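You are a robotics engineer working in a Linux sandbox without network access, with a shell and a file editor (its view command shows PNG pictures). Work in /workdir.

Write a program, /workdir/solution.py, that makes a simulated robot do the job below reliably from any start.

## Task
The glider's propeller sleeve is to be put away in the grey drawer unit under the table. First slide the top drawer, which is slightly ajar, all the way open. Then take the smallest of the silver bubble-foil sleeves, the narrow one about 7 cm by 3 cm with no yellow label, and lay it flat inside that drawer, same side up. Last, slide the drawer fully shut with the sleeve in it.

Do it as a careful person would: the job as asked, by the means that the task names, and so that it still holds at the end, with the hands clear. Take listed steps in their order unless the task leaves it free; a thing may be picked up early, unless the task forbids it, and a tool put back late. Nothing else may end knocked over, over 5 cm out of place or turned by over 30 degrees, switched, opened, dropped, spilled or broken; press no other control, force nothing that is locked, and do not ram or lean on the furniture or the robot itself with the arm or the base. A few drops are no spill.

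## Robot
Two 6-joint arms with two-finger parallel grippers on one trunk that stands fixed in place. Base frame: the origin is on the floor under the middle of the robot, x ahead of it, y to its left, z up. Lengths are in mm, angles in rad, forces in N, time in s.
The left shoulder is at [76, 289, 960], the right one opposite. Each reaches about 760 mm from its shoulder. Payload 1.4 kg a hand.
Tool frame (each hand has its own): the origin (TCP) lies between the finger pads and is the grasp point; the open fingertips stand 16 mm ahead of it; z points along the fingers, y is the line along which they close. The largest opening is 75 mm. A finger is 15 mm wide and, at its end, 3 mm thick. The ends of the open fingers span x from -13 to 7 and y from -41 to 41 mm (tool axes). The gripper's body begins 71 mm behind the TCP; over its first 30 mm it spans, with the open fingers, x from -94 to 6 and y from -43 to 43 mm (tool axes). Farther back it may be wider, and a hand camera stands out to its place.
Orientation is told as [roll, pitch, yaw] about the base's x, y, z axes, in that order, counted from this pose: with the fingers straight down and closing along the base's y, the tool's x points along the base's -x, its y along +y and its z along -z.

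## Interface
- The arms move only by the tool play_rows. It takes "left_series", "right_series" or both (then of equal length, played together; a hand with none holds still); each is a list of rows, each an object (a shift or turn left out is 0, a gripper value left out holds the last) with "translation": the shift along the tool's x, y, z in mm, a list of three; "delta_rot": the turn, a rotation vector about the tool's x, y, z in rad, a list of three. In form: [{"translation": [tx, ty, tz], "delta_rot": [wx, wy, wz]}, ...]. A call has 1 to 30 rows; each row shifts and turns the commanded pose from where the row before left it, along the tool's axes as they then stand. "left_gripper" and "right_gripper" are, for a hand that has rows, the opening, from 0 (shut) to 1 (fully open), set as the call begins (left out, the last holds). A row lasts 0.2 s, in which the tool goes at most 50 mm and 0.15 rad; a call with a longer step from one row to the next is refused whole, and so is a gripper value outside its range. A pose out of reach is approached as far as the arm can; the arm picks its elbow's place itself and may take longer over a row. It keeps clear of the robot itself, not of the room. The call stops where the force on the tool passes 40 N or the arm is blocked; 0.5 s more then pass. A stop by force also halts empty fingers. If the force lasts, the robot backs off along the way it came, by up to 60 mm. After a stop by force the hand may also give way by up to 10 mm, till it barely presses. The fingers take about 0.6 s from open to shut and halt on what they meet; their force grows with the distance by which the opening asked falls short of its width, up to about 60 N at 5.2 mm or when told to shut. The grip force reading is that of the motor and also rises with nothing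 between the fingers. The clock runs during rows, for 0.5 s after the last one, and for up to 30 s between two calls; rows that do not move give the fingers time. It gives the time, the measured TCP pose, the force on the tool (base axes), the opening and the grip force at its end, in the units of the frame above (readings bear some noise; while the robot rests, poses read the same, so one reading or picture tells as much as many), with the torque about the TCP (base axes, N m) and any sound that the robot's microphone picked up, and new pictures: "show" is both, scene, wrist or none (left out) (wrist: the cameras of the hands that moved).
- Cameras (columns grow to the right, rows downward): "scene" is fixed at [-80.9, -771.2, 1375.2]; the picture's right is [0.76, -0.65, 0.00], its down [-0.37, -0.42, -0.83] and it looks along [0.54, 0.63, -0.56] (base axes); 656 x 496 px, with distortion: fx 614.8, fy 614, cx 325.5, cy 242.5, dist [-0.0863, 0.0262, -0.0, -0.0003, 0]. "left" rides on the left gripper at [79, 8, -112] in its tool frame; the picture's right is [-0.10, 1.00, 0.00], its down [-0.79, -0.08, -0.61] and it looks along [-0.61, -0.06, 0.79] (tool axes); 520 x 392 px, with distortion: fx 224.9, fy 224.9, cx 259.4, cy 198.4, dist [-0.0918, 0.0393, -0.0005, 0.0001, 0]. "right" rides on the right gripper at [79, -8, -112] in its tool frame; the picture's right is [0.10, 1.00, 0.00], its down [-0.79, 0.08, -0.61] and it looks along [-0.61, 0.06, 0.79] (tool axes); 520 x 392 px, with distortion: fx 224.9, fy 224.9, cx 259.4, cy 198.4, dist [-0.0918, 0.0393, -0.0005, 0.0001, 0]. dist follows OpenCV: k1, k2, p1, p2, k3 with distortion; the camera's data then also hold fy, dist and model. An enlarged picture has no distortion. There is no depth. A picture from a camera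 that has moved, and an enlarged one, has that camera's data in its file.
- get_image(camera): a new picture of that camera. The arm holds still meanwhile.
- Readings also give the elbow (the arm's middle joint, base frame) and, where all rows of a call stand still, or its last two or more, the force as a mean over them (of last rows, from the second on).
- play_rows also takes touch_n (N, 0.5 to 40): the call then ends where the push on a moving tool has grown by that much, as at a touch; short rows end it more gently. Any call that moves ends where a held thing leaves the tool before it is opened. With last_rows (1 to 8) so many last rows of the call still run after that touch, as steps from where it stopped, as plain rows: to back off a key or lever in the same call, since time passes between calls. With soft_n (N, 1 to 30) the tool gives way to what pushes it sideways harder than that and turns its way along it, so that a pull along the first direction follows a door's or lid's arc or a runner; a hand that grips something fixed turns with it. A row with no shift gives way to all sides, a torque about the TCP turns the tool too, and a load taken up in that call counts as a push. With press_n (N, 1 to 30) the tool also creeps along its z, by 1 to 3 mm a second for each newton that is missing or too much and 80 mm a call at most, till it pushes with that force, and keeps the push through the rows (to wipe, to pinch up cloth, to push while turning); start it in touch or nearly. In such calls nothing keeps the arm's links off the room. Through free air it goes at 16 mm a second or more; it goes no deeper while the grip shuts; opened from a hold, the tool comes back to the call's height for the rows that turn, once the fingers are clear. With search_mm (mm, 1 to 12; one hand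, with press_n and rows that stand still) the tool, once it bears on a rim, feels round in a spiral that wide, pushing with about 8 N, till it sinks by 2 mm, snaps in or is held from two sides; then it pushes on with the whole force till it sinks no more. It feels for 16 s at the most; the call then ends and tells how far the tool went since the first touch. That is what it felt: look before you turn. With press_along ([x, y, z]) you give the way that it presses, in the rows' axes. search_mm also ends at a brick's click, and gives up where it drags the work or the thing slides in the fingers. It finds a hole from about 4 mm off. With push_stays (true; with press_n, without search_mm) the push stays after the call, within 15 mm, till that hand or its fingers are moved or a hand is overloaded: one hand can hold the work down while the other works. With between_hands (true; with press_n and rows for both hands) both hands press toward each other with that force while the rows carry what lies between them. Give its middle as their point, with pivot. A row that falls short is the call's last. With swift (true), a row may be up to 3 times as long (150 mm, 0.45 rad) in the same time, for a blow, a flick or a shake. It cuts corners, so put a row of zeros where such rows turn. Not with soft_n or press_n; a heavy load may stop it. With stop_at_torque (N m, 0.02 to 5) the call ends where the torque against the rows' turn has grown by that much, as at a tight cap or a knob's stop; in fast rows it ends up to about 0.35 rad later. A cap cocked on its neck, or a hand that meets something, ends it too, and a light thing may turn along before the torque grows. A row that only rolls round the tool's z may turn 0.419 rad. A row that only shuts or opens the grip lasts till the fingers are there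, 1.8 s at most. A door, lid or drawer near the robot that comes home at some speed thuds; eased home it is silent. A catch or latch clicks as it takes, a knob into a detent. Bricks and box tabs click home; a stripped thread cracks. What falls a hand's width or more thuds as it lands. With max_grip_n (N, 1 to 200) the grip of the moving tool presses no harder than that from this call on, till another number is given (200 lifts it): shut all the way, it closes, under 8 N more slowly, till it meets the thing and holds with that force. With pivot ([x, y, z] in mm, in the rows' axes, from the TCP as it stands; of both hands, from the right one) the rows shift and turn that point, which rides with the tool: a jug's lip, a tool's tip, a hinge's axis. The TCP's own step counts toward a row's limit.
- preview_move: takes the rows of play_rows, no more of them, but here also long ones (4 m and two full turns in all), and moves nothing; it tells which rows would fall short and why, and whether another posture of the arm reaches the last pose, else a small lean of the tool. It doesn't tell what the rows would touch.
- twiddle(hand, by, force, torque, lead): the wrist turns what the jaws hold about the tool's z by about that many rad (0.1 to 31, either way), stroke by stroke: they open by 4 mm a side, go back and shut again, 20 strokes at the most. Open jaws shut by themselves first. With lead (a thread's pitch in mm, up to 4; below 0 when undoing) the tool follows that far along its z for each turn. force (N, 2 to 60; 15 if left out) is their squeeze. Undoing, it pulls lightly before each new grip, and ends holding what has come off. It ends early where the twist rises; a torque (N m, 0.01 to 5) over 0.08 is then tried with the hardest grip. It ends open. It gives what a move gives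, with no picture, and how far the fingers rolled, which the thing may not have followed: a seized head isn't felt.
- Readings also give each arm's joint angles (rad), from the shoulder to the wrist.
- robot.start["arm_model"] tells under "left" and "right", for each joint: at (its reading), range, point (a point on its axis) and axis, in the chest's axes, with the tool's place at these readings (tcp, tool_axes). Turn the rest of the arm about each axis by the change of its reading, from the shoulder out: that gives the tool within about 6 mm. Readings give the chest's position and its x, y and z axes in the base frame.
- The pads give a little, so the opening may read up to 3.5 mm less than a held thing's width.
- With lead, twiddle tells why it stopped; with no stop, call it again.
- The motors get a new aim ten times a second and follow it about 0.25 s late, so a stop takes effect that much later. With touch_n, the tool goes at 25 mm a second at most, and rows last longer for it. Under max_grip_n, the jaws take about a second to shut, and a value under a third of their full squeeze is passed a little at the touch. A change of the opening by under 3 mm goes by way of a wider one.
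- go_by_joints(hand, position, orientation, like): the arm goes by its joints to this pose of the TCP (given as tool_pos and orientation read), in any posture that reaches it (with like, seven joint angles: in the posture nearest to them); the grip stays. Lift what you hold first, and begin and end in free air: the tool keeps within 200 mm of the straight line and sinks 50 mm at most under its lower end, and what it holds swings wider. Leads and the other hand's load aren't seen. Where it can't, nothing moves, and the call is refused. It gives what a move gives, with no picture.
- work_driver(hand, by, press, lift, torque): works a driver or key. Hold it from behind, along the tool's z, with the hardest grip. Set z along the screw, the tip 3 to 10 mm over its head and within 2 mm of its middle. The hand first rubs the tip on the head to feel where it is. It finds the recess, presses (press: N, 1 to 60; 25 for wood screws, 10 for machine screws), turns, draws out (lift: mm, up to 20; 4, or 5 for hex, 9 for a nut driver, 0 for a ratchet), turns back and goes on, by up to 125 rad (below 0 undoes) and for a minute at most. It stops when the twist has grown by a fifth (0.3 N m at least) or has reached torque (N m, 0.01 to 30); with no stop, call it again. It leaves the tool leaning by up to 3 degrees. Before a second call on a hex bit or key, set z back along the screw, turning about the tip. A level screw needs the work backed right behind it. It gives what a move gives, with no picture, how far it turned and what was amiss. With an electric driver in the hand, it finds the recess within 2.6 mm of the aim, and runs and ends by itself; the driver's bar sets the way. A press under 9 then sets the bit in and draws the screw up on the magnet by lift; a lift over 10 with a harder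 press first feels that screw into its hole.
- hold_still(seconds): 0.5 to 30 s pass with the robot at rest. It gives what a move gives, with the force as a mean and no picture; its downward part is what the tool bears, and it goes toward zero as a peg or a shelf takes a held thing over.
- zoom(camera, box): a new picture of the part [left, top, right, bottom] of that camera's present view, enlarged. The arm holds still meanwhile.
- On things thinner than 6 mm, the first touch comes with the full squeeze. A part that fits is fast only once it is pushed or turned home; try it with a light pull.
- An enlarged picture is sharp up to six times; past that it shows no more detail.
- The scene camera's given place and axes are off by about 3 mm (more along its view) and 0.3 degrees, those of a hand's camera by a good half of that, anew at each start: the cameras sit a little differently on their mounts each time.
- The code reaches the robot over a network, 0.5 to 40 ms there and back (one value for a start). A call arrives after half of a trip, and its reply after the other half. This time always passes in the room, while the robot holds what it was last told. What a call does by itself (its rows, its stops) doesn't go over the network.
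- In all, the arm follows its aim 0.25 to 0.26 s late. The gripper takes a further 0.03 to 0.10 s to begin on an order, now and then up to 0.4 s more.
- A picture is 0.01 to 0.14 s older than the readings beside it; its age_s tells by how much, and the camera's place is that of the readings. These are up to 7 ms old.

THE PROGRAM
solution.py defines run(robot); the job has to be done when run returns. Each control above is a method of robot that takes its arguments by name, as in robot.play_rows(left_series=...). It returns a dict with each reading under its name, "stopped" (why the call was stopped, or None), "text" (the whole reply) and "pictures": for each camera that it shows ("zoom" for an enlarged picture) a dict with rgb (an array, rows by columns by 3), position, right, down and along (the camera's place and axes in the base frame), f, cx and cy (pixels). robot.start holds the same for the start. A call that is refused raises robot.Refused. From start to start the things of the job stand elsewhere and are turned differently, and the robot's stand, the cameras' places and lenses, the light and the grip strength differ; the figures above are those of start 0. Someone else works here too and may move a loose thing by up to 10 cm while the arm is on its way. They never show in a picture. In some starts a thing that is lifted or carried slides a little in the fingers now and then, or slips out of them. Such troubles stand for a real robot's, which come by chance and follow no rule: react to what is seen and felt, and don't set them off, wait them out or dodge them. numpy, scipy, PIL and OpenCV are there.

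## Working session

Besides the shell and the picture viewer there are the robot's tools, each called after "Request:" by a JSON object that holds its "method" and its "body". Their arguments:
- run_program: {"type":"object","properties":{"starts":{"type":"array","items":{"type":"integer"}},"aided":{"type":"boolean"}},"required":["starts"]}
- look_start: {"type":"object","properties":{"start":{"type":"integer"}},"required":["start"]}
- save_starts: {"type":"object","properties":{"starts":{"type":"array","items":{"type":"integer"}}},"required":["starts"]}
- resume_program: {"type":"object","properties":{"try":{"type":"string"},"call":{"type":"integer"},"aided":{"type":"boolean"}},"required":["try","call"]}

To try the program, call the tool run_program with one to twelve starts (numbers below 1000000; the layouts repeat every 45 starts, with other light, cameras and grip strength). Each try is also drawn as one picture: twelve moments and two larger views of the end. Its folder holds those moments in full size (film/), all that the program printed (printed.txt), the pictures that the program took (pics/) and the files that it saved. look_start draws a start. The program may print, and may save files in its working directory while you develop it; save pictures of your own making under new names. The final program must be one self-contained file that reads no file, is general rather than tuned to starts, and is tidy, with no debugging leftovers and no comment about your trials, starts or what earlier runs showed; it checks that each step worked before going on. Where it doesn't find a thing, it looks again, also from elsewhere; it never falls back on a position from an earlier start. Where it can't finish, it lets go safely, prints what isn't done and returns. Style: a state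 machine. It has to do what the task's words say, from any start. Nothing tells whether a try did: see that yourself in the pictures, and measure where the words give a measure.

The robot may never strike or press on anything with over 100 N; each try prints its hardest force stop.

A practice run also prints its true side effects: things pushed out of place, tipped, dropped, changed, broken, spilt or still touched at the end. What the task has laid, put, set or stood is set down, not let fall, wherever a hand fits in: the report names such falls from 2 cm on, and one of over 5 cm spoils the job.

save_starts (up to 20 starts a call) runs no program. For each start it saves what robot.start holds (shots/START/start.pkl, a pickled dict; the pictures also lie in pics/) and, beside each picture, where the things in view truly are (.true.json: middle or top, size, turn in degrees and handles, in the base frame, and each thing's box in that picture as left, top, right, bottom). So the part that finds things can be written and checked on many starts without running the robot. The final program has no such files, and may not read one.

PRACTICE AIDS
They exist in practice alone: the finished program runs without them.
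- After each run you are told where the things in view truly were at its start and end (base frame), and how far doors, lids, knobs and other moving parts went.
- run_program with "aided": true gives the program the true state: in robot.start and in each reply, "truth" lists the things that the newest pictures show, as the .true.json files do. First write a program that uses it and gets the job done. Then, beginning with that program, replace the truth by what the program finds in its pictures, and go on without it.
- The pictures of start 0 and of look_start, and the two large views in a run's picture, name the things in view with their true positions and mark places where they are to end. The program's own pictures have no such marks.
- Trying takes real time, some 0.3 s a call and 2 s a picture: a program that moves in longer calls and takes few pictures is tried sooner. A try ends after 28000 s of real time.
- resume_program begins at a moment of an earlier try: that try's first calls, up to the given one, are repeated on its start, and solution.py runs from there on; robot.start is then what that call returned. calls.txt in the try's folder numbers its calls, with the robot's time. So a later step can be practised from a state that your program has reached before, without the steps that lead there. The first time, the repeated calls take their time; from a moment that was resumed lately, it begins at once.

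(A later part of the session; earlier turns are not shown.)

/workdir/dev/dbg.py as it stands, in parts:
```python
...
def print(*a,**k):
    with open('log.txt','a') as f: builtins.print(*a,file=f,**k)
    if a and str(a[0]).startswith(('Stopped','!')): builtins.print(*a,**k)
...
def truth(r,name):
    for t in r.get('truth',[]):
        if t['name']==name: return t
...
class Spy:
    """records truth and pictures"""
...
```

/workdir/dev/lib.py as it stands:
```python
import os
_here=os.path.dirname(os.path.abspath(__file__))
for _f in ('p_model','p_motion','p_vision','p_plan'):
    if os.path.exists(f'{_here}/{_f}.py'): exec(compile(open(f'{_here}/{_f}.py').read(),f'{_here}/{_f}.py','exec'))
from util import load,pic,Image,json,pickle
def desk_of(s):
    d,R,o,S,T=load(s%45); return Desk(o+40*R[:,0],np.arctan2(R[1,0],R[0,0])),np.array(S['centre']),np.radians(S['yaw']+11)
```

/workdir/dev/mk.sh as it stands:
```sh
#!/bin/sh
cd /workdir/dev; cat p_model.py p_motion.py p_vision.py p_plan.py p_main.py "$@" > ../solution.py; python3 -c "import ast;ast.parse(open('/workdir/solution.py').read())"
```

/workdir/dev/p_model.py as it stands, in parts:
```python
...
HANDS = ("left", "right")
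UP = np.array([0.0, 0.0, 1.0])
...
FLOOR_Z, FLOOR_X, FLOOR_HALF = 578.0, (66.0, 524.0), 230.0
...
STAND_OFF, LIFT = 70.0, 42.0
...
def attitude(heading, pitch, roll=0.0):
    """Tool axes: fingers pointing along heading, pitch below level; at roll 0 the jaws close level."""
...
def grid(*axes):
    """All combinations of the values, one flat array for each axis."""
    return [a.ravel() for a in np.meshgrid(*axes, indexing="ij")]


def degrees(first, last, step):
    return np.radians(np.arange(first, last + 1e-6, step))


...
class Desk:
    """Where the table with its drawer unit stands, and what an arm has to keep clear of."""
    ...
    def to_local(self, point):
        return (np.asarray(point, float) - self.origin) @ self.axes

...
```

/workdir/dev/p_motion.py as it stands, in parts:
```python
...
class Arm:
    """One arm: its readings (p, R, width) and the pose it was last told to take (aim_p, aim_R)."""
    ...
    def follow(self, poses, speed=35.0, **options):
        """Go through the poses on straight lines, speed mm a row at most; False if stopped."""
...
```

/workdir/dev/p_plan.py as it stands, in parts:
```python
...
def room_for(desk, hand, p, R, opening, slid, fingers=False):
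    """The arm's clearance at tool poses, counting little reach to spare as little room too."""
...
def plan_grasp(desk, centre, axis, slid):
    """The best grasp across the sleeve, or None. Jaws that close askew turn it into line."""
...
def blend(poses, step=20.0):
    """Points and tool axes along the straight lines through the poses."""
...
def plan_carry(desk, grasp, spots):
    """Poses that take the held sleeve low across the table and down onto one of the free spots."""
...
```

Request:
{"method": "resume_program", "body": {"try": "013_start6", "call": 55, "aided": true}}

```text
start 6: the program ran to its end; ended at 113 s after 31 calls; force stops 0; side effects: prop sleeve is still touched; prop sleeve doesn't lie flat; picture: runs/014_start6/film.png
truly, at the start (base frame, mm): top table drawer unit drawer middle [635.0, -408.0, 588.0], slid to 40.0 (shut 0.0, open 445.0); padded propeller sleeve middle [763.0, -16.0, 804.0], turned 153.0 degrees
truly, at the end (base frame, mm): top table drawer unit drawer middle [348.0, -122.0, 588.0], slid to 445.0 (shut 0.0, open 445.0); padded propeller sleeve middle [714.0, -37.0, 902.0], turned 145.0 degrees; top table drawer unit drawer inside top [391.0, -165.0, 578.0], turned -135.0 degrees; calibrate button middle [837.0, -314.0, 842.0], slid to -0.0 (shut 0.0, open 2.0); throttle stick middle [947.0, -268.0, 851.0], turned to -28.0 degrees (shut -28.0, open 28.0); radio transmitter middle [944.0, -335.0, 826.0], turned -135.0 degrees; transmitter power switch middle [925.0, -308.0, 849.0], slid to 0.0 (shut 0.0, open 12.0); aileron stick middle [883.0, -345.0, 854.0], turned to -0.0 degrees (shut -28.0, open 28.0); stubby screwdriver middle [552.0, -204.0, 595.0], turned -142.0 degrees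; rate switch middle [989.0, -288.0, 855.0], turned to -18.0 degrees (shut -18.0, open 18.0); flap switch middle [896.0, -381.0, 855.0], turned to -18.0 degrees (shut -18.0, open 18.0)
truly, parts that move: top table drawer unit drawer slides from 0 (shut) to 445 (open) mm: 40 at the start, 40 to 445 on the way, 445 at the end; second table drawer unit drawer slides from 0 (shut) to 445 (open) mm: 0 at the start, 0 to 0 on the way, 0 at the end; calibrate button slides from 0 (shut) to 2 (open) mm: -0 at the start, -0 to -0 on the way, -0 at the end; third table drawer unit drawer slides from 0 (shut) to 445 (open) mm: 0 at the start, 0 to 0 on the way, 0 at the end; throttle stick turns from -28 (shut) to 28 (open) degrees: -28 at the start, -28 to -28 on the way, -28 at the end; transmitter power switch slides from 0 (shut) to 12 (open) mm: 0 at the start, 0 to 0 on the way, 0 at the end; aileron stick turns from -28 (shut) to 28 (open) degrees: -0 at the start, -0 to -0 on the way, -0 at the end; rate switch turns from -18 (shut) to 18 (open) degrees: -18 at the start, -18 to -18 on the way, -18 at the end
! start 90.4 in hand [10.9  5.4 21.9] 146.0 2 z 826.0 w 21.8 13.7 None
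! still 95.0 in hand [10.6  5.3 22. ] 146.0 2 z 826.0 w 21.8 13.2 None
! still 99.5 in hand [11.1  5.1 22.1] 146.0 2 z 826.0 w 21.8 13.3 None
! side 100.7 in hand [10.3  8.  22.7] 146.0 1 z 845.0 w 21.8 14.2 None
! side 101.6 in hand [10.   8.7 21.4] 146.0 1 z 850.0 w 21.8 13.8 None
! side 102.6 in hand [ 9.8  9.1 21.6] 146.0 1 z 850.0 w 21.8 13.9 None
! up 103.7 in hand [11.8  8.1 21.8] 146.0 2 z 846.0 w 21.8 14.0 None
! up 104.7 in hand [11.2  8.6 22. ] 146.0 3 z 853.0 w 21.8 14.3 None
! up 105.8 in hand [11.3  8.  22.5] 146.0 2 z 891.0 w 21.8 13.6 None
! pitch 106.8 in hand [10.9  8.1 23. ] 146.0 5 z 890.0 w 21.8 14.7 None
! pitch 107.7 in hand [10.2  8.3 22.6] 146.0 10 z 890.0 w 21.8 13.7 None
! pitch 108.7 in hand [10.2  7.7 23. ] 146.0 14 z 879.0 w 21.8 13.8 None
! fast 109.8 in hand [10.1  5.7 22.8] 145.0 15 z 878.0 w 21.8 14.1 None
! fast 110.9 in hand [ 8.8  6.  22.9] 145.0 13 z 897.0 w 21.8 13.7 None
! fast 112.1 in hand [10.   6.1 23.1] 145.0 15 z 879.0 w 21.8 14.4 None
! fast 113.2 in hand [ 9.2  6.5 22.5] 145.0 12 z 902.0 w 21.8 13.7 None
```

Request:
{"method": "resume_program", "body": {"try": "013_start17", "call": 39, "aided": true}}

```text
start 17: the program ran to its end; ended at 88 s after 31 calls; force stops 0; side effects: prop sleeve is still touched; prop sleeve doesn't lie flat; picture: runs/015_start17/film.png
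truly, at the start (base frame, mm): top table drawer unit drawer middle [705.0, -267.0, 588.0], slid to 40.0 (shut 0.0, open 445.0); padded propeller sleeve middle [731.0, 3.0, 804.0], turned 46.0 degrees; hex driver middle [441.0, -837.0, 804.0], turned 119.0 degrees
truly, at the end (base frame, mm): top table drawer unit drawer middle [419.0, 20.0, 588.0], slid to 445.0 (shut 0.0, open 445.0); padded propeller sleeve middle [733.0, -126.0, 896.0], turned -22.0 degrees; top table drawer unit drawer inside top [462.0, -23.0, 578.0], turned -135.0 degrees; calibrate button middle [908.0, -172.0, 842.0], slid to -0.0 (shut 0.0, open 2.0); aileron stick middle [953.0, -203.0, 854.0], turned to -0.0 degrees (shut -28.0, open 28.0); flap switch middle [967.0, -240.0, 855.0], turned to -18.0 degrees (shut -18.0, open 18.0); radio transmitter middle [1014.0, -194.0, 826.0], turned -135.0 degrees; servo tester switch middle [868.0, -350.0, 825.0], slid to 0.0 (shut 0.0, open 12.0); transmitter power switch middle [996.0, -167.0, 849.0], slid to 0.0 (shut 0.0, open 12.0); throttle stick middle [1017.0, -126.0, 851.0], turned to -28.0 degrees (shut -28.0, open 28.0); servo tester knob middle [815.0, -411.0, 826.0], turned to 0.0 degrees (shut -70.0, open 70.0); servo tester middle [852.0, -399.0, 822.0], turned -135.0 degrees; stubby screwdriver middle [623.0, -62.0, 595.0], turned -142.0 degrees; extension lead plug middle [865.0, -412.0, 825.0], turned -135.0 degrees; rate switch middle [1060.0, -146.0, 855.0], turned to -18.0 degrees (shut -18.0, open 18.0); battery pack middle [976.0, -368.0, 836.0], turned -131.0 degrees
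truly, parts that move: top table drawer unit drawer slides from 0 (shut) to 445 (open) mm: 40 at the start, 40 to 445 on the way, 445 at the end; second table drawer unit drawer slides from 0 (shut) to 445 (open) mm: 0 at the start, 0 to 0 on the way, 0 at the end; third table drawer unit drawer slides from 0 (shut) to 445 (open) mm: 0 at the start, 0 to 0 on the way, 0 at the end; calibrate button slides from 0 (shut) to 2 (open) mm: -0 at the start, -0 to -0 on the way, -0 at the end; throttle stick turns from -28 (shut) to 28 (open) degrees: -28 at the start, -28 to -28 on the way, -28 at the end; servo tester switch slides from 0 (shut) to 12 (open) mm: 0 at the start, 0 to 0 on the way, 0 at the end; servo tester knob turns from -70 (shut) to 70 (open) degrees: 0 at the start, 0 to 0 on the way, 0 at the end; aileron stick turns from -28 (shut) to 28 (open) degrees: -0 at the start, -0 to -0 on the way, -0 at the end
! start 65.4 in hand [ 1.6 -2.5 29.6] -20.0 2 z 827.0 w 21.4 14.0 None
! still 70.0 in hand [ 1.5 -2.4 29.6] -20.0 2 z 827.0 w 21.4 14.3 None
! still 74.5 in hand [ 1.6 -2.4 29.8] -20.0 2 z 827.0 w 21.4 14.4 None
! side 75.6 in hand [ 1.8 -0.6 29.5] -21.0 3 z 823.0 w 21.4 13.9 None
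! side 76.7 in hand [ 1.8  2.2 29.3] -19.0 3 z 824.0 w 21.4 14.0 None
! side 77.9 in hand [ 1.4  3.8 30. ] -17.0 4 z 826.0 w 21.4 14.1 None
! up 79.0 in hand [ 2.5  3.2 29.8] -17.0 6 z 826.0 w 21.4 13.9 None
! up 80.1 in hand [ 0.7 -3.6 30.4] -20.0 2 z 875.0 w 21.4 13.8 None
! up 81.2 in hand [ 0.1 -3.6 30. ] -20.0 3 z 895.0 w 21.4 13.8 None
! pitch 82.2 in hand [-0.4 -2.8 30.8] -21.0 10 z 903.0 w 21.4 14.3 None
! pitch 83.2 in hand [-0.4 -3.9 31.5] -22.0 18 z 908.0 w 21.4 13.9 None
! pitch 83.9 in hand [-2.1 -3.3 32.5] -22.0 19 z 911.0 w 21.4 13.8 None
! fast 84.7 in hand [-0.3 -3.8 33.3] -22.0 20 z 903.0 w 21.4 14.4 None
! fast 85.8 in hand [ 0.6 -2.2 31.4] -22.0 20 z 894.0 w 21.4 13.7 None
! fast 86.9 in hand [-1.4 -2.9 31. ] -21.0 19 z 914.0 w 21.4 14.4 None
! fast 88.0 in hand [ 0.4 -2.  31.9] -22.0 20 z 896.0 w 21.4 14.8 None
```

```bash
cd /workdir/dev; cat > x2.py <<'E'
def run(robot):
    robot=Spy(robot)
    hand=min(HANDS,key=lambda h:robot.start[h+'_grip_width'])
    A=Arm(robot,hand)
    D,c,ax={'left':(Desk((496.3,-270.3),-np.pi/4),[763,-16,804.],164),'right':(Desk((567.3,-128.3),-np.pi/4),[731,3,804.],57)}[hand]
    g=plan_grasp(D,np.array(c),np.radians(ax),445)
    A.aim_p,A.aim_R=g.p+LIFT*UP,g.R
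    x,y=grid(np.arange(120,400,30.),[130,160]); spots=np.stack([x,y,0*x+FLOOR_Z],-1)
    path=plan_carry(D,g,spots)
    def rel(tag):
        t=truth(robot.get_image(camera=hand),'padded propeller sleeve')
        print('!',tag,A.reply['time_s'],D.to_local(A.p),t and ((np.array(t['centre'])-A.p)@A.R,t['yaw'],t['tilt'],t['centre']),'w',A.width,A.reply[hand+'_finger_force'],(A.reply['stopped'] or '')[:50])
    P,R=blend([(A.aim_p,A.aim_R)]+path[:-1],28)
    for p,r in zip(P[1:],R[1:]):
        if np.linalg.norm(p-A.aim_p)<1: continue
        ok=A.follow([(p,r)],15); rel('m')
        if not ok: break
E
./mk.sh dbg.py x2.py
```

```text
(no output)
```

Request:
{"method": "resume_program", "body": {"try": "013_start6", "call": 55, "aided": true}}

```text
start 6: the program ran to its end; ended at 102 s after 24 calls; force stops 0; side effects: prop sleeve tipped; prop sleeve was dropped, not set down; padded propeller sleeve was let fall 22 cm into its place; picture: runs/016_start6/film.png
truly, at the start (base frame, mm): top table drawer unit drawer middle [635.0, -408.0, 588.0], slid to 40.0 (shut 0.0, open 445.0); padded propeller sleeve middle [763.0, -16.0, 804.0], turned 153.0 degrees
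truly, at the end (base frame, mm): top table drawer unit drawer middle [348.0, -122.0, 588.0], slid to 445.0 (shut 0.0, open 445.0); padded propeller sleeve middle [574.0, -51.0, 583.0], turned 128.0 degrees; top table drawer unit drawer inside top [391.0, -165.0, 578.0], turned -135.0 degrees; stubby screwdriver middle [552.0, -204.0, 595.0], turned -142.0 degrees; pliers middle [339.0, -187.0, 586.0], turned -146.0 degrees; marker pen middle [420.0, -324.0, 587.0], turned -161.0 degrees; pencil middle [285.0, -43.0, 582.0], turned -132.0 degrees; calibrate button middle [837.0, -314.0, 842.0], slid to -0.0 (shut 0.0, open 2.0); radio transmitter middle [944.0, -335.0, 826.0], turned -135.0 degrees; aileron stick middle [883.0, -345.0, 854.0], turned to -0.0 degrees (shut -28.0, open 28.0); transmitter power switch middle [925.0, -308.0, 849.0], slid to 0.0 (shut 0.0, open 12.0); throttle stick middle [947.0, -268.0, 851.0], turned to -28.0 degrees (shut -28.0, open 28.0); flap switch middle [896.0, -381.0, 855.0], turned to -18.0 degrees (shut -18.0, open 18.0)
truly, parts that move: top table drawer unit drawer slides from 0 (shut) to 445 (open) mm: 40 at the start, 40 to 445 on the way, 445 at the end; calibrate button slides from 0 (shut) to 2 (open) mm: -0 at the start, -0 to -0 on the way, -0 at the end; throttle stick turns from -28 (shut) to 28 (open) degrees: -28 at the start, -28 to -28 on the way, -28 at the end; transmitter power switch slides from 0 (shut) to 12 (open) mm: 0 at the start, 0 to 0 on the way, 0 at the end; aileron stick turns from -28 (shut) to 28 (open) degrees: -0 at the start, -0 to -0 on the way, -0 at the end; rate switch turns from -18 (shut) to 18 (open) degrees: -18 at the start, -18 to -18 on the way, -18 at the end; flap switch turns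 from -18 (shut) to 18 (open) degrees: -18 at the start, -18 to -18 on the way, -18 at the end; servo tester switch slides from 0 (shut) to 12 (open) mm: 0 at the start, 0 to 0 on the way, 0 at the end
! m 91.6 [ -9.8 332.  842. ] (array([11.7,  7.9, 22.2]), 146.0, 3, [744.0, -26.0, 825.0]) w 21.8 13.2 
! m 92.5 [-10.3 305.7 841.7] (array([11.1,  7.6, 23.2]), 146.0, 3, [726.0, -45.0, 825.0]) w 21.8 14.1 
! m 93.5 [-10.  279.6 842.5] (array([10.8,  8.2, 23.2]), 146.0, 3, [708.0, -63.0, 826.0]) w 21.8 14.0 
! m 94.4 [ -9.3 254.4 841.6] (array([11.2,  8.3, 22.5]), 146.0, 3, [690.0, -81.0, 825.0]) w 21.8 13.6 
! m 95.4 [-10.6 228.4 842.8] (array([11.3,  7.8, 23. ]), 146.0, 3, [671.0, -99.0, 826.0]) w 21.8 13.9 
! m 96.3 [-10.6 202.8 842.7] (array([11. ,  8.2, 23.9]), 146.0, 3, [654.0, -117.0, 826.0]) w 21.8 13.8 
! m 97.4 [ -9.8 177.7 842.4] (array([10.7,  8.6, 23.9]), 146.0, 3, [637.0, -135.0, 826.0]) w 21.8 13.9 
! m 98.3 [ -9.9 150.6 845.8] (array([11.2,  8.8, 24.1]), 146.0, 3, [618.0, -154.0, 829.0]) w 21.8 13.5 
! m 99.3 [-24.9 150.  838.1] (array([11.3,  6.8, 22.9]), 146.0, 6, [604.0, -145.0, 820.0]) w 21.8 13.8 
! m 100.2 [-41.4 147.9 829.3] (array([10.8,  5.2, 23. ]), 145.0, 11, [589.0, -136.0, 810.0]) w 21.8 13.7 
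! m 101.1 [-55.9 149.6 823.5] (array([ 9.3,  5.9, 23.7]), 145.0, 1, [580.0, -124.0, 804.0]) w 21.4 13.6 
! m 102.3 [-70.6 149.4 809.6] (array([186.8,  66.7, 128.7]), 128.0, 178, [574.0, -51.0, 583.0]) w 10.2 0.0 stopped in row 2 (left hand): the held thing left
```

Request:
{"method": "resume_program", "body": {"try": "013_start17", "call": 39, "aided": true}}

```text
start 17: the program ran to its end; ended at 71 s after 12 calls; force stops 0; side effects: prop sleeve on the floor; prop sleeve was dropped, not set down; padded propeller sleeve was let fall 78 cm into its place; picture: runs/017_start17/film.png
truly, at the start (base frame, mm): top table drawer unit drawer middle [705.0, -267.0, 588.0], slid to 40.0 (shut 0.0, open 445.0); padded propeller sleeve middle [731.0, 3.0, 804.0], turned 46.0 degrees; hex driver middle [441.0, -837.0, 804.0], turned 119.0 degrees
truly, at the end (base frame, mm): top table drawer unit drawer middle [419.0, 20.0, 588.0], slid to 445.0 (shut 0.0, open 445.0); top table drawer unit drawer inside top [462.0, -23.0, 578.0], turned -135.0 degrees; stubby screwdriver middle [623.0, -62.0, 595.0], turned -142.0 degrees; pliers middle [409.0, -46.0, 586.0], turned -146.0 degrees; marker pen middle [491.0, -183.0, 587.0], turned -161.0 degrees; pencil middle [356.0, 98.0, 582.0], turned -132.0 degrees; calibrate button middle [908.0, -172.0, 842.0], slid to -0.0 (shut 0.0, open 2.0); radio transmitter middle [1014.0, -194.0, 826.0], turned -135.0 degrees; aileron stick middle [953.0, -203.0, 854.0], turned to -0.0 degrees (shut -28.0, open 28.0); transmitter power switch middle [996.0, -167.0, 849.0], slid to 0.0 (shut 0.0, open 12.0); throttle stick middle [1017.0, -126.0, 851.0], turned to -28.0 degrees (shut -28.0, open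 28.0)
truly, parts that move: top table drawer unit drawer slides from 0 (shut) to 445 (open) mm: 40 at the start, 40 to 445 on the way, 445 at the end; calibrate button slides from 0 (shut) to 2 (open) mm: -0 at the start, -0 to -0 on the way, -0 at the end; aileron stick turns from -28 (shut) to 28 (open) degrees: -0 at the start, -0 to -0 on the way, -0 at the end; throttle stick turns from -28 (shut) to 28 (open) degrees: -28 at the start, -28 to -28 on the way, -28 at the end; flap switch turns from -18 (shut) to 18 (open) degrees: -18 at the start, -18 to -18 on the way, -18 at the end; servo tester switch slides from 0 (shut) to 12 (open) mm: 0 at the start, 0 to 0 on the way, 0 at the end; servo tester knob turns from -70 (shut) to 70 (open) degrees: 0 at the start, 0 to 0 on the way, 0 at the end; transmitter power switch slides from 0 (shut) to 12 (open) mm: 0 at the start, 0 to 0 on the way, 0 at the end
! m 66.4 [ 12.  182.3 833.9] (array([ 1.2, -4.3, 30.4]), -21.0, 4, [733.0, -8.0, 822.0]) w 21.4 14.3 
! m 67.3 [  1.6 164.8 836.6] (array([ 1.3, -5.3, 30.2]), -21.0, 6, [713.0, -14.0, 824.0]) w 21.4 14.0 
! m 68.2 [ -8.1 146.8 837.1] (array([ 0.3, -4.5, 29.8]), -20.0, 7, [693.0, -19.0, 825.0]) w 21.4 13.6 
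! m 69.1 [-32.2 144.7 832.9] (array([-0.5, -4.9, 30.5]), -19.0, 9, [675.0, -3.0, 820.0]) w 21.4 14.3 
! m 70.1 [-56.9 140.5 823.3] (array([-1. , -4. , 30.9]), -14.0, 9, [654.0, 13.0, 809.0]) w 21.1 12.7 
! m 71.2 [-78.3 137.7 813.8] (array([539.1, 284.1, 628.5]), -9.0, 27, [779.0, 340.0, 15.0]) w 9.9 0.1 stopped in row 2 (right hand): the held thing left
```

```bash
cd /workdir/runs; for s in 7 2 3 6 17 32; do echo "## $s"; grep -B3 -A3 "click" 013_start$s/log.txt | cut -c1-150 | sed 's/rot=\[[^]]*\]//' | tail -7; done; tail -12 013_start7/log.txt | cut -c1-150| head -9;  grep -h "STROKE\|GRASP\|LOOK" 013_start{3,32}/log.txt
```

```text
## 7
  1r r t=114.0 p=[671.8 -41.2 618.3] err=[ 1.8 -3.9  5.5]  F=[-7.8 -5.1  7.3] w=0.0 gf=38.4 
  1r r t=114.7 p=[674.1 -39.  617.9] err=[ 2.4 -3.4  5.1]  F=[-6.8 -4.8  6. ] w=0.0 gf=38.3 
  1r r t=115.4 p=[676.4 -36.6 618.2] err=[ 2.9 -2.8  5.4]  F=[-11.8  -5.5  10.8] w=0.0 gf=38.4 
  1r r t=116.2 p=[679.  -30.9 623.2] err=[ 3.7  1.1 10.4]  F=[-5.4 -2.6  5.2] w=0.0 gf=38.4 ['heard: click']
  1r r t=116.9 p=[680.9 -29.3 622.8] err=[ 3.9  0.9 10. ]  F=[-9.7 -4.6  9.3] w=0.0 gf=38.0 
  1r r t=117.6 p=[682.4 -27.8 622.2] err=[3.6 0.7 9.4]  F=[-7.5 -3.3  7. ] w=0.0 gf=38.5 
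  1r r t=118.3 p=[684.7 -25.9 622.9] err=[ 4.1  0.8 10.1]  F=[-7.5 -4.2  6. ] w=0.0 gf=38.0 
## 2
  1r r t=129.7 p=[ 696.  -401.7  618.4] err=[ 4.  -1.7  5.6]  F=[-8.9  0.5  6.9] w=0.0 gf=10.9 
  1r r t=130.4 p=[ 698.5 -401.6  618.7] err=[ 4.  -1.6  5.9]  F=[-10.9   2.2   9. ] w=0.0 gf=11.2 
  1r r t=131.2 p=[ 701.8 -401.5  618.6] err=[ 4.8 -1.5  5.8]  F=[-9.8  1.1  7. ] w=0.0 gf=11.6 
  1r r t=131.9 p=[ 706.2 -401.2  619.4] err=[ 6.7 -1.2  6.6]  F=[-5.7 -0.1  4.8] w=0.0 gf=11.1 ['heard: click']
  1r r t=132.6 p=[ 708.4 -400.9  619.1] err=[ 6.4 -0.9  6.3]  F=[-10.    1.7   8.9] w=0.0 gf=11.4 
  1r r t=133.3 p=[ 710.4 -400.7  618.8] err=[ 5.9 -0.7  6. ]  F=[-11.5   2.9   9.9] w=0.0 gf=10.9 
  1r r t=134.0 p=[ 713.3 -400.7  618.6] err=[ 6.3 -0.7  5.8]  F=[-11.5   3.5  10.2] w=0.0 gf=11.4 
## 3
  1r l t=131.8 p=[548.1 358.  613.1] err=[-1.6 -8.   0.3]  F=[-4.9 -2.7  5.9] w=0.0 gf=37.2 
  1r l t=132.6 p=[549.7 359.8 613.2] err=[-1.7 -7.9  0.4]  F=[-6.2 -4.1  5. ] w=0.0 gf=37.5 
  1r l t=133.3 p=[551.7 361.8 612.9] err=[-1.5 -7.7  0.1]  F=[-4.6 -3.   5.2] w=0.0 gf=37.4 
  1r l t=134.0 p=[557.1 367.7 613.5] err=[ 2.1 -3.6  0.7]  F=[-5.7 -0.2  6.2] w=0.0 gf=37.2 ['heard: click']
  1r l t=134.8 p=[561.3 370.1 614.8] err=[ 4.5 -2.9  2. ]  F=[-0.9 -0.6  2. ] w=0.0 gf=37.7 
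  1r l t=135.5 p=[563.3 371.6 615.5] err=[ 4.8 -3.2  2.7]  F=[-2.8 -0.9  3.5] w=0.0 gf=37.6 
  1r l t=136.2 p=[565.  373.2 615.5] err=[ 4.7 -3.4  2.7]  F=[-1.9 -0.1  1.4] w=0.0 gf=37.5 
## 6
  1r r t=143.7 p=[ 616.  -158.5  617.6] err=[ 0.  10.5  4.8]  F=[-9.1  0.3  6. ] w=0.0 gf=0.0 
  1r r t=144.5 p=[ 616.4 -159.1  617.6] err=[-1.3 11.7  4.8]  F=[-13.3  -1.2   7.9] w=0.0 gf=0.1 
  1r r t=145.2 p=[ 622.1 -165.8  617.6] err=[2.6 6.7 4.8]  F=[-5.9 -1.6  4.5] w=0.0 gf=0.3 
  1r r t=145.9 p=[ 625.7 -175.3  618.5] err=[ 4.4 -1.   5.7]  F=[-9.5 -3.2  8. ] w=0.0 gf=0.1 ['heard: click']
  1r r t=146.6 p=[ 628.8 -175.6  619.8] err=[5.8 0.5 7. ]  F=[-3.2 -0.9  3.9] w=0.0 gf=0.1 
  1r r t=147.3 p=[ 629.  -175.6  619. ] err=[4.2 2.2 6.2]  F=[-9.1 -2.7  6.8] w=0.0 gf=0.1 
  1r r t=148.1 p=[ 629.3 -175.5  618.8] err=[2.7 4.1 6. ]  F=[-8.3 -1.7  6.1] w=0.0 gf=0.0 
## 17
  1r r t=122.7 p=[ 457.4 -241.5  614.1] err=[-3.8  7.   1.3]  F=[-4.2  3.8  2.7] w=0.0 gf=0.1 
  1r r t=123.4 p=[ 459.4 -243.3  614.1] err=[-3.6  7.   1.3]  F=[-2.9  4.1  2.1] w=0.0 gf=0.0 
  1r r t=124.1 p=[ 460.9 -245.   613.9] err=[-3.9  7.   1.1]  F=[-5.6  3.7  3.6] w=0.0 gf=0.1 
  1r r t=124.8 p=[ 467.9 -252.2  615.2] err=[1.4 1.6 2.4]  F=[-2.2  0.5  3.2] w=0.0 gf=0.7 ['heard: click']
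  1r r t=125.5 p=[ 470.3 -253.7  616.4] err=[2.  1.9 3.6]  F=[-1.7  0.8  2. ] w=0.0 gf=0.1 
  1r r t=126.2 p=[ 472.  -256.8  617.2] err=[1.9 0.5 4.4]  F=[-2.6  0.   3.2] w=0.0 gf=0.2 
  1r r t=127.0 p=[ 473.  -258.   617.9] err=[1.2 1.1 5.1]  F=[-3.6  0.6  3.5] w=0.0 gf=0.1 
## 32
  1r r t=178.6 p=[542.8  24.4 617.4] err=[-4.2  4.4  4.6]  F=[-8.  -3.6  6.3] w=0.0 gf=38.4 
  1r r t=179.4 p=[545.   24.1 617.1] err=[-4.5  4.1  4.3]  F=[-11.2  -7.   10.1] w=0.0 gf=38.2 
  1r r t=180.1 p=[548.5  24.1 617.1] err=[-3.5  4.1  4.3]  F=[-6.6 -3.4  5.9] w=0.0 gf=37.8 
  1r r t=180.8 p=[558.2  21.2 618.6] err=[3.7 1.2 5.8]  F=[ 0.8  2.6 -1.7] w=0.0 gf=38.0 ['heard: click']
  1r r t=181.6 p=[559.2  21.5 618.6] err=[2.2 1.5 5.8]  F=[-2.4 -2.7  2.7] w=0.0 gf=37.6 
  1r r t=182.3 p=[563.1  22.3 620.3] err=[3.6 2.3 7.5]  F=[-4.7 -3.4  4.3] w=0.0 gf=37.5 
  1r r t=183.0 p=[564.8  22.6 620.2] err=[2.8 2.6 7.4]  F=[-5.1 -3.5  3.1] w=0.0 gf=38.2 
  1r r t=114.0 p=[671.8 -41.2 618.3] err=[ 1.8 -3.9  5.5] rot=[-0.  -0.3  0.1] F=[-7.8 -5.1  7.3] w=0.0 gf=38.4 
  1r r t=114.7 p=[674.1 -39.  617.9] err=[ 2.4 -3.4  5.1] rot=[-0.  -0.3  0.1] F=[-6.8 -4.8  6. ] w=0.0 gf=38.3 
  1r r t=115.4 p=[676.4 -36.6 618.2] err=[ 2.9 -2.8  5.4] rot=[-0.1 -0.3 -0. ] F=[-11.8  -5.5  10.8] w=0.0 gf=38.4 
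  1r r t=116.2 p=[679.  -30.9 623.2] err=[ 3.7  1.1 10.4] rot=[ 0.2 -1.   0.3] F=[-5.4 -2.6  5.2] w=0.0 gf=38.4 ['heard: click']
  1r r t=116.9 p=[680.9 -29.3 622.8] err=[ 3.9  0.9 10. ] rot=[ 0.2 -1.   0.4] F=[-9.7 -4.6  9.3] w=0.0 gf=38.0 
  1r r t=117.6 p=[682.4 -27.8 622.2] err=[3.6 0.7 9.4] rot=[ 0.2 -1.   0.4] F=[-7.5 -3.3  7. ] w=0.0 gf=38.5 
  1r r t=118.3 p=[684.7 -25.9 622.9] err=[ 4.1  0.8 10.1] rot=[ 0.3 -1.   0.4] F=[-7.5 -4.2  6. ] w=0.0 gf=38.0 
  1r r t=119.3 p=[683.2 -28.2 615.5] err=[ 0.9 -3.3  2.7] rot=[-0.1  0.3  0.4] F=[ 8.   2.7 -6.4] w=4.9 gf=0.2 ['stops so far: 1, the hardest at 40 N'
  3r r t=121.0 p=[654.3 -51.4 608.1] err=[-4.2  1.5 -7.4] rot=[-0.   0.  -0.4] F=[ 4.5  1.7 -5.9] w=0.0 gf=0.1 ['stops so far: 1, the hardest at 40 N'
STROKE handle left 40.0 -> 445.0 True
GRASP left [-49.  54.   6.] 0
LOOK [65.  10.  38.3] 70 136.09458099792812
GRASP left [135. 110.  18.] 0
LOOK [110.    0.   86.5] 70 257.4518807091283
STROKE panel left 445.0 -> 85.0 False
STROKE panel left 100.70970824027006 -> 0.0 True
STROKE handle right 40.0 -> 160.0 False
STROKE handle right 147.5 -> 207.5 False
STROKE wall right 195.3 -> 335.3 False
STROKE wall right 320.6 -> 445.0 True
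GRASP left [319.  46.  12.] 8
LOOK [55.   0.  33.6] 90 105.90900482166282
STROKE panel right 445.0 -> 285.0 False
STROKE wall right 288.09999999999997 -> 228.09999999999997 False
STROKE panel right 239.79999999999995 -> 59.799999999999955 False
STROKE panel right 63.799999999999955 -> 0.0 True
```

```bash
cd /workdir/runs; sed -n '/== pick_up/,/== shut_drawer/p' 013_start3/log.txt | grep -v "^  1r l" | cut -c1-220 | sed 's/rot=\[[^]]*\]//' | head -32; grep -n "116.2" 013_start7/calls.txt;  grep -n "124.8" 013_start17/calls.txt; cd ../dev; cat > x3.py <<'E'
def run(robot):
    for i in range(2):
        t=truth(robot.get_image(camera='scene'),'top table drawer unit drawer'); print('!',t['now']); robot.hold_still(seconds=1)
E
./mk.sh dbg.py x3.py
```

```text
== pick_up
GRASP left [-49.  54.   6.] 0
LOOK [65.  10.  38.3] 70 136.09458099792812
  25r l t=55.5 p=[531.3 517.8 862.6] err=[ 2.6 -1.5  1.3]  F=[6.1 3.9 0.9] w=74.9 gf=0.0 
  pic 36 look ['left'] ([570.0, 470.0, 804.0], -55.0, 1)
SLEEVE ([570.0, 470.0, 804.0], -55.0)
  2r l t=56.5 p=[551.2 493.9 848.8] err=[-1.1  1.8 -9.8]  F=[ 8.7  5.7 -0.7] w=74.9 gf=0.1 
  pic 38 pick ['left'] ([602.0, 433.0, 804.0], -63.0, 0)
  1r show l t=57.3 p=[551.1 494.  848.8] err=[-1.2  1.9 -9.8]  F=[5.8 5.  0. ] w=74.9 gf=0.0 
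  6r l t=59.0 p=[554.3 495.9 820. ] err=[2.  3.8 3.4]  F=[-5.8 -3.2  0.9] w=74.9 gf=0.0 
  pic 43 pick ['left'] ([602.0, 433.0, 804.0], -63.0, 0)
  1r show l t=62.0 p=[554.3 496.  816.8] err=[ 2.   3.9 15.2]  F=[5.3 4.3 5.9] w=74.9 gf=0.1 
  pic 44 pick ['left'] ([602.0, 433.0, 804.0], -63.0, 0)
  1r show l t=67.3 p=[554.5 494.9 816.3] err=[ 2.2  2.8 14.7]  F=[0.6 1.6 4.3] w=0.0 gf=1.6 
  pic 45 pick ['left'] ([602.0, 433.0, 804.0], -63.0, 0)
  6r show l t=69.1 p=[550.2 490.9 847.3] err=[ -2.1  -1.2 -11.3]  F=[ 0.2  0.9 -2.4] w=0.0 gf=0.1 
== find_sleeve
  21r l t=75.2 p=[146.6 300.5 989.3] err=[4.7 0.6 2.3]  F=[ 1.  -1.6  2.3] w=74.9 gf=0.2 
  pic 48 find_sleeve ['scene'] ([602.0, 433.0, 804.0], -63.0, 0)
SLEEVE [602.0, 433.0, 804.0] -63.0 drawer 445.0
  pic 49 find_sleeve ['zoom'] ([602.0, 433.0, 804.0], -63.0, 0)
== pick_up
GRASP left [135. 110.  18.] 0
LOOK [110.    0.   86.5] 70 257.4518807091283
  30r l t=81.9 p=[588.5 446.6 873.8] err=[ 3.4 -3.3  4. ]  F=[-2.6 -2.4  0.4] w=74.9 gf=0.1 
  pic 51 look ['left'] ([602.0, 433.0, 804.0], -63.0, 0)
SLEEVE ([602.0, 433.0, 804.0], -63.0)
  pic 53 pick ['left'] ([602.0, 433.0, 804.0], -63.0, 0)
  1r show l t=83.5 p=[601.3 434.4 860.1] err=[ 1.  -0.3  1.5]  F=[-6.4 -1.6  0.5] w=74.9 gf=0.1 
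  6r l t=85.2 p=[604.3 436.5 822.8] err=[4.  1.8 6.2]  F=[1.2 1.1 1.9] w=74.9 gf=0.1 
  pic 57 pick ['left'] ([602.0, 433.0, 804.0], -63.0, 0)
  1r show l t=87.4 p=[605.  436.1 817.5] err=[ 4.7  1.4 10.9]  F=[3.8 3.1 4.3] w=74.9 gf=0.1 
64:64 116.2 s play_rows
69:69 124.8 s play_rows
```

Request:
{"method": "resume_program", "body": {"try": "013_start7", "call": 64, "aided": true}}

```text
start 7: the program ran to its end; ended at 119 s after 4 calls; force stops 0; side effects: none; picture: runs/018_start7/film.png
truly, at the start (base frame, mm): top table drawer unit drawer middle [691.0, 210.0, 588.0], slid to 40.0 (shut 0.0, open 445.0); padded propeller sleeve middle [489.0, 324.0, 804.0], turned 60.0 degrees; calibrate button middle [597.0, 413.0, 842.0], slid to -0.0 (shut 0.0, open 2.0); throttle stick middle [551.0, 522.0, 851.0], turned to -28.0 degrees (shut -28.0, open 28.0); radio transmitter middle [618.0, 519.0, 826.0], turned -45.0 degrees; aileron stick middle [628.0, 458.0, 854.0], turned to -0.0 degrees (shut -28.0, open 28.0); transmitter power switch middle [591.0, 501.0, 849.0], slid to 0.0 (shut 0.0, open 12.0); flap switch middle [664.0, 472.0, 855.0], turned to -18.0 degrees (shut -18.0, open 18.0); rate switch middle [571.0, 565.0, 855.0], turned to -18.0 degrees (shut -18.0, open 18.0)
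truly, at the end (base frame, mm): top table drawer unit drawer middle [719.0, 238.0, 588.0], slid to 0.0 (shut 0.0, open 445.0); padded propeller sleeve middle [645.0, 348.0, 583.0], turned 60.0 degrees; second table drawer unit drawer middle [719.0, 238.0, 473.0], slid to 0.0 (shut 0.0, open 445.0); third table drawer unit drawer middle [719.0, 238.0, 357.0], slid to 0.0 (shut 0.0, open 445.0); servo tester knob middle [835.0, 320.0, 826.0], turned to 0.0 degrees (shut -70.0, open 70.0)
truly, parts that move: top table drawer unit drawer slides from 0 (shut) to 445 (open) mm: 40 at the start, 0 to 427.2 on the way, 0 at the end; calibrate button slides from 0 (shut) to 2 (open) mm: -0 at the start, -0 to -0 on the way, -0 at the end; throttle stick turns from -28 (shut) to 28 (open) degrees: -28 at the start, -28 to -28 on the way, -28 at the end; aileron stick turns from -28 (shut) to 28 (open) degrees: -0 at the start, -0 to -0 on the way, -0 at the end; transmitter power switch slides from 0 (shut) to 12 (open) mm: 0 at the start, 0 to 0 on the way, 0 at the end; flap switch turns from -18 (shut) to 18 (open) degrees: -18 at the start, -18 to -18 on the way, -18 at the end; rate switch turns from -18 (shut) to 18 (open) degrees: -18 at the start, -18 to -18 on the way, -18 at the end; second table drawer unit drawer slides from 0 (shut) to 445 (open) mm: 0 at the start, 0 to 0 on the way, 0 at the end
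! 0.0
! 0.0
```

```bash
cd /workdir/runs; grep -h "SLEEVE\|before" 009_start0/printed.txt | cut -c1-120 | head -8; for s in 6 7 17 32; do grep -c "== pick_up" 013_start$s/log.txt; done; cd ../dev; cat > /tmp/t.py <<'E'
import sys; sys.path.insert(0,'/workdir/dev')
from lib import *
D=Desk((500,0),0)
# farthest radial reach of the lowest fingertip on the table, per pitch
h,pt,ro=grid(degrees(-40,40,5),degrees(16,50,2),degrees(-130,130,10))
for op in (0,40,75):
  R=attitude(h,pt,ro); tips=np.array([(x,s*(op/2+3),16) for x in (-6,7) for s in (-1,1)])
  T=np.einsum('nij,kj->nki',R,tips); low=T[np.arange(len(T)),T[...,2].argmin(1)]
  best=np.zeros(len(h))
  for r in range(680,800,3):
    p=np.array([60+r,300,800])-low
    ok=room_for(D,'left',p,R,op,445)>10
    best[ok]=r
  print(op,[(int(round(np.degrees(a))),int(best[pt==a].max()),int(np.degrees(ro[pt==a][best[pt==a].argmax()])),int(np.degrees(h[pt==a][best[pt==a].argmax()]))) for a in np.unique(pt)[::2]])
E
python3 /tmp/t.py
```

```text
   SLEEVE [661.0, 233.0, 804.0] -7.0 tilt 0 [800.0, 809.0]
   SLEEVE [701.0, 171.0, 804.0] -8.0 tilt 0 [800.0, 809.0]
   SLEEVE [701.0, 171.0, 804.0] -8.0 tilt 0 [800.0, 809.0]
   SLEEVE [701.0, 171.0, 804.0] -8.0 tilt 0 [800.0, 809.0]
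   SLEEVE [706.0, 180.0, 804.0] -29.0 tilt 0 [800.0, 809.0]
   SLEEVE [707.0, 182.0, 805.0] -19.0 tilt 0 [800.0, 809.0]
   SLEEVE [708.0, 182.0, 804.0] -19.0 tilt 0 [800.0, 809.0]
   SLEEVE [759.0, 214.0, 804.0] -2.0 tilt 0 [800.0, 809.0]
1
1
1
1
0 [(16, 0, -130, -40), (20, 0, -130, -40), (24, 0, -130, -40), (28, 749, 59, -20), (32, 752, 90, -14), (36, 740, 80, -20), (40, 734, 100, -20), (44, 725, 110, -5), (48, 713, 110, -5)]
40 [(16, 0, -130, -40), (20, 716, 40, -40), (24, 758, 80, -20), (28, 752, 90, -14), (32, 746, 100, -14), (36, 734, 100, -20), (40, 725, 110, -5), (44, 713, 110, -5), (48, 698, 110, -5)]
75 [(16, 695, 20, -40), (20, 725, 40, -29), (24, 752, 80, -20), (28, 743, 90, -20), (32, 737, 100, -20), (36, 725, 100, -20), (40, 713, 100, -20), (44, 701, 110, -5), (48, 686, 110, -5)]
```

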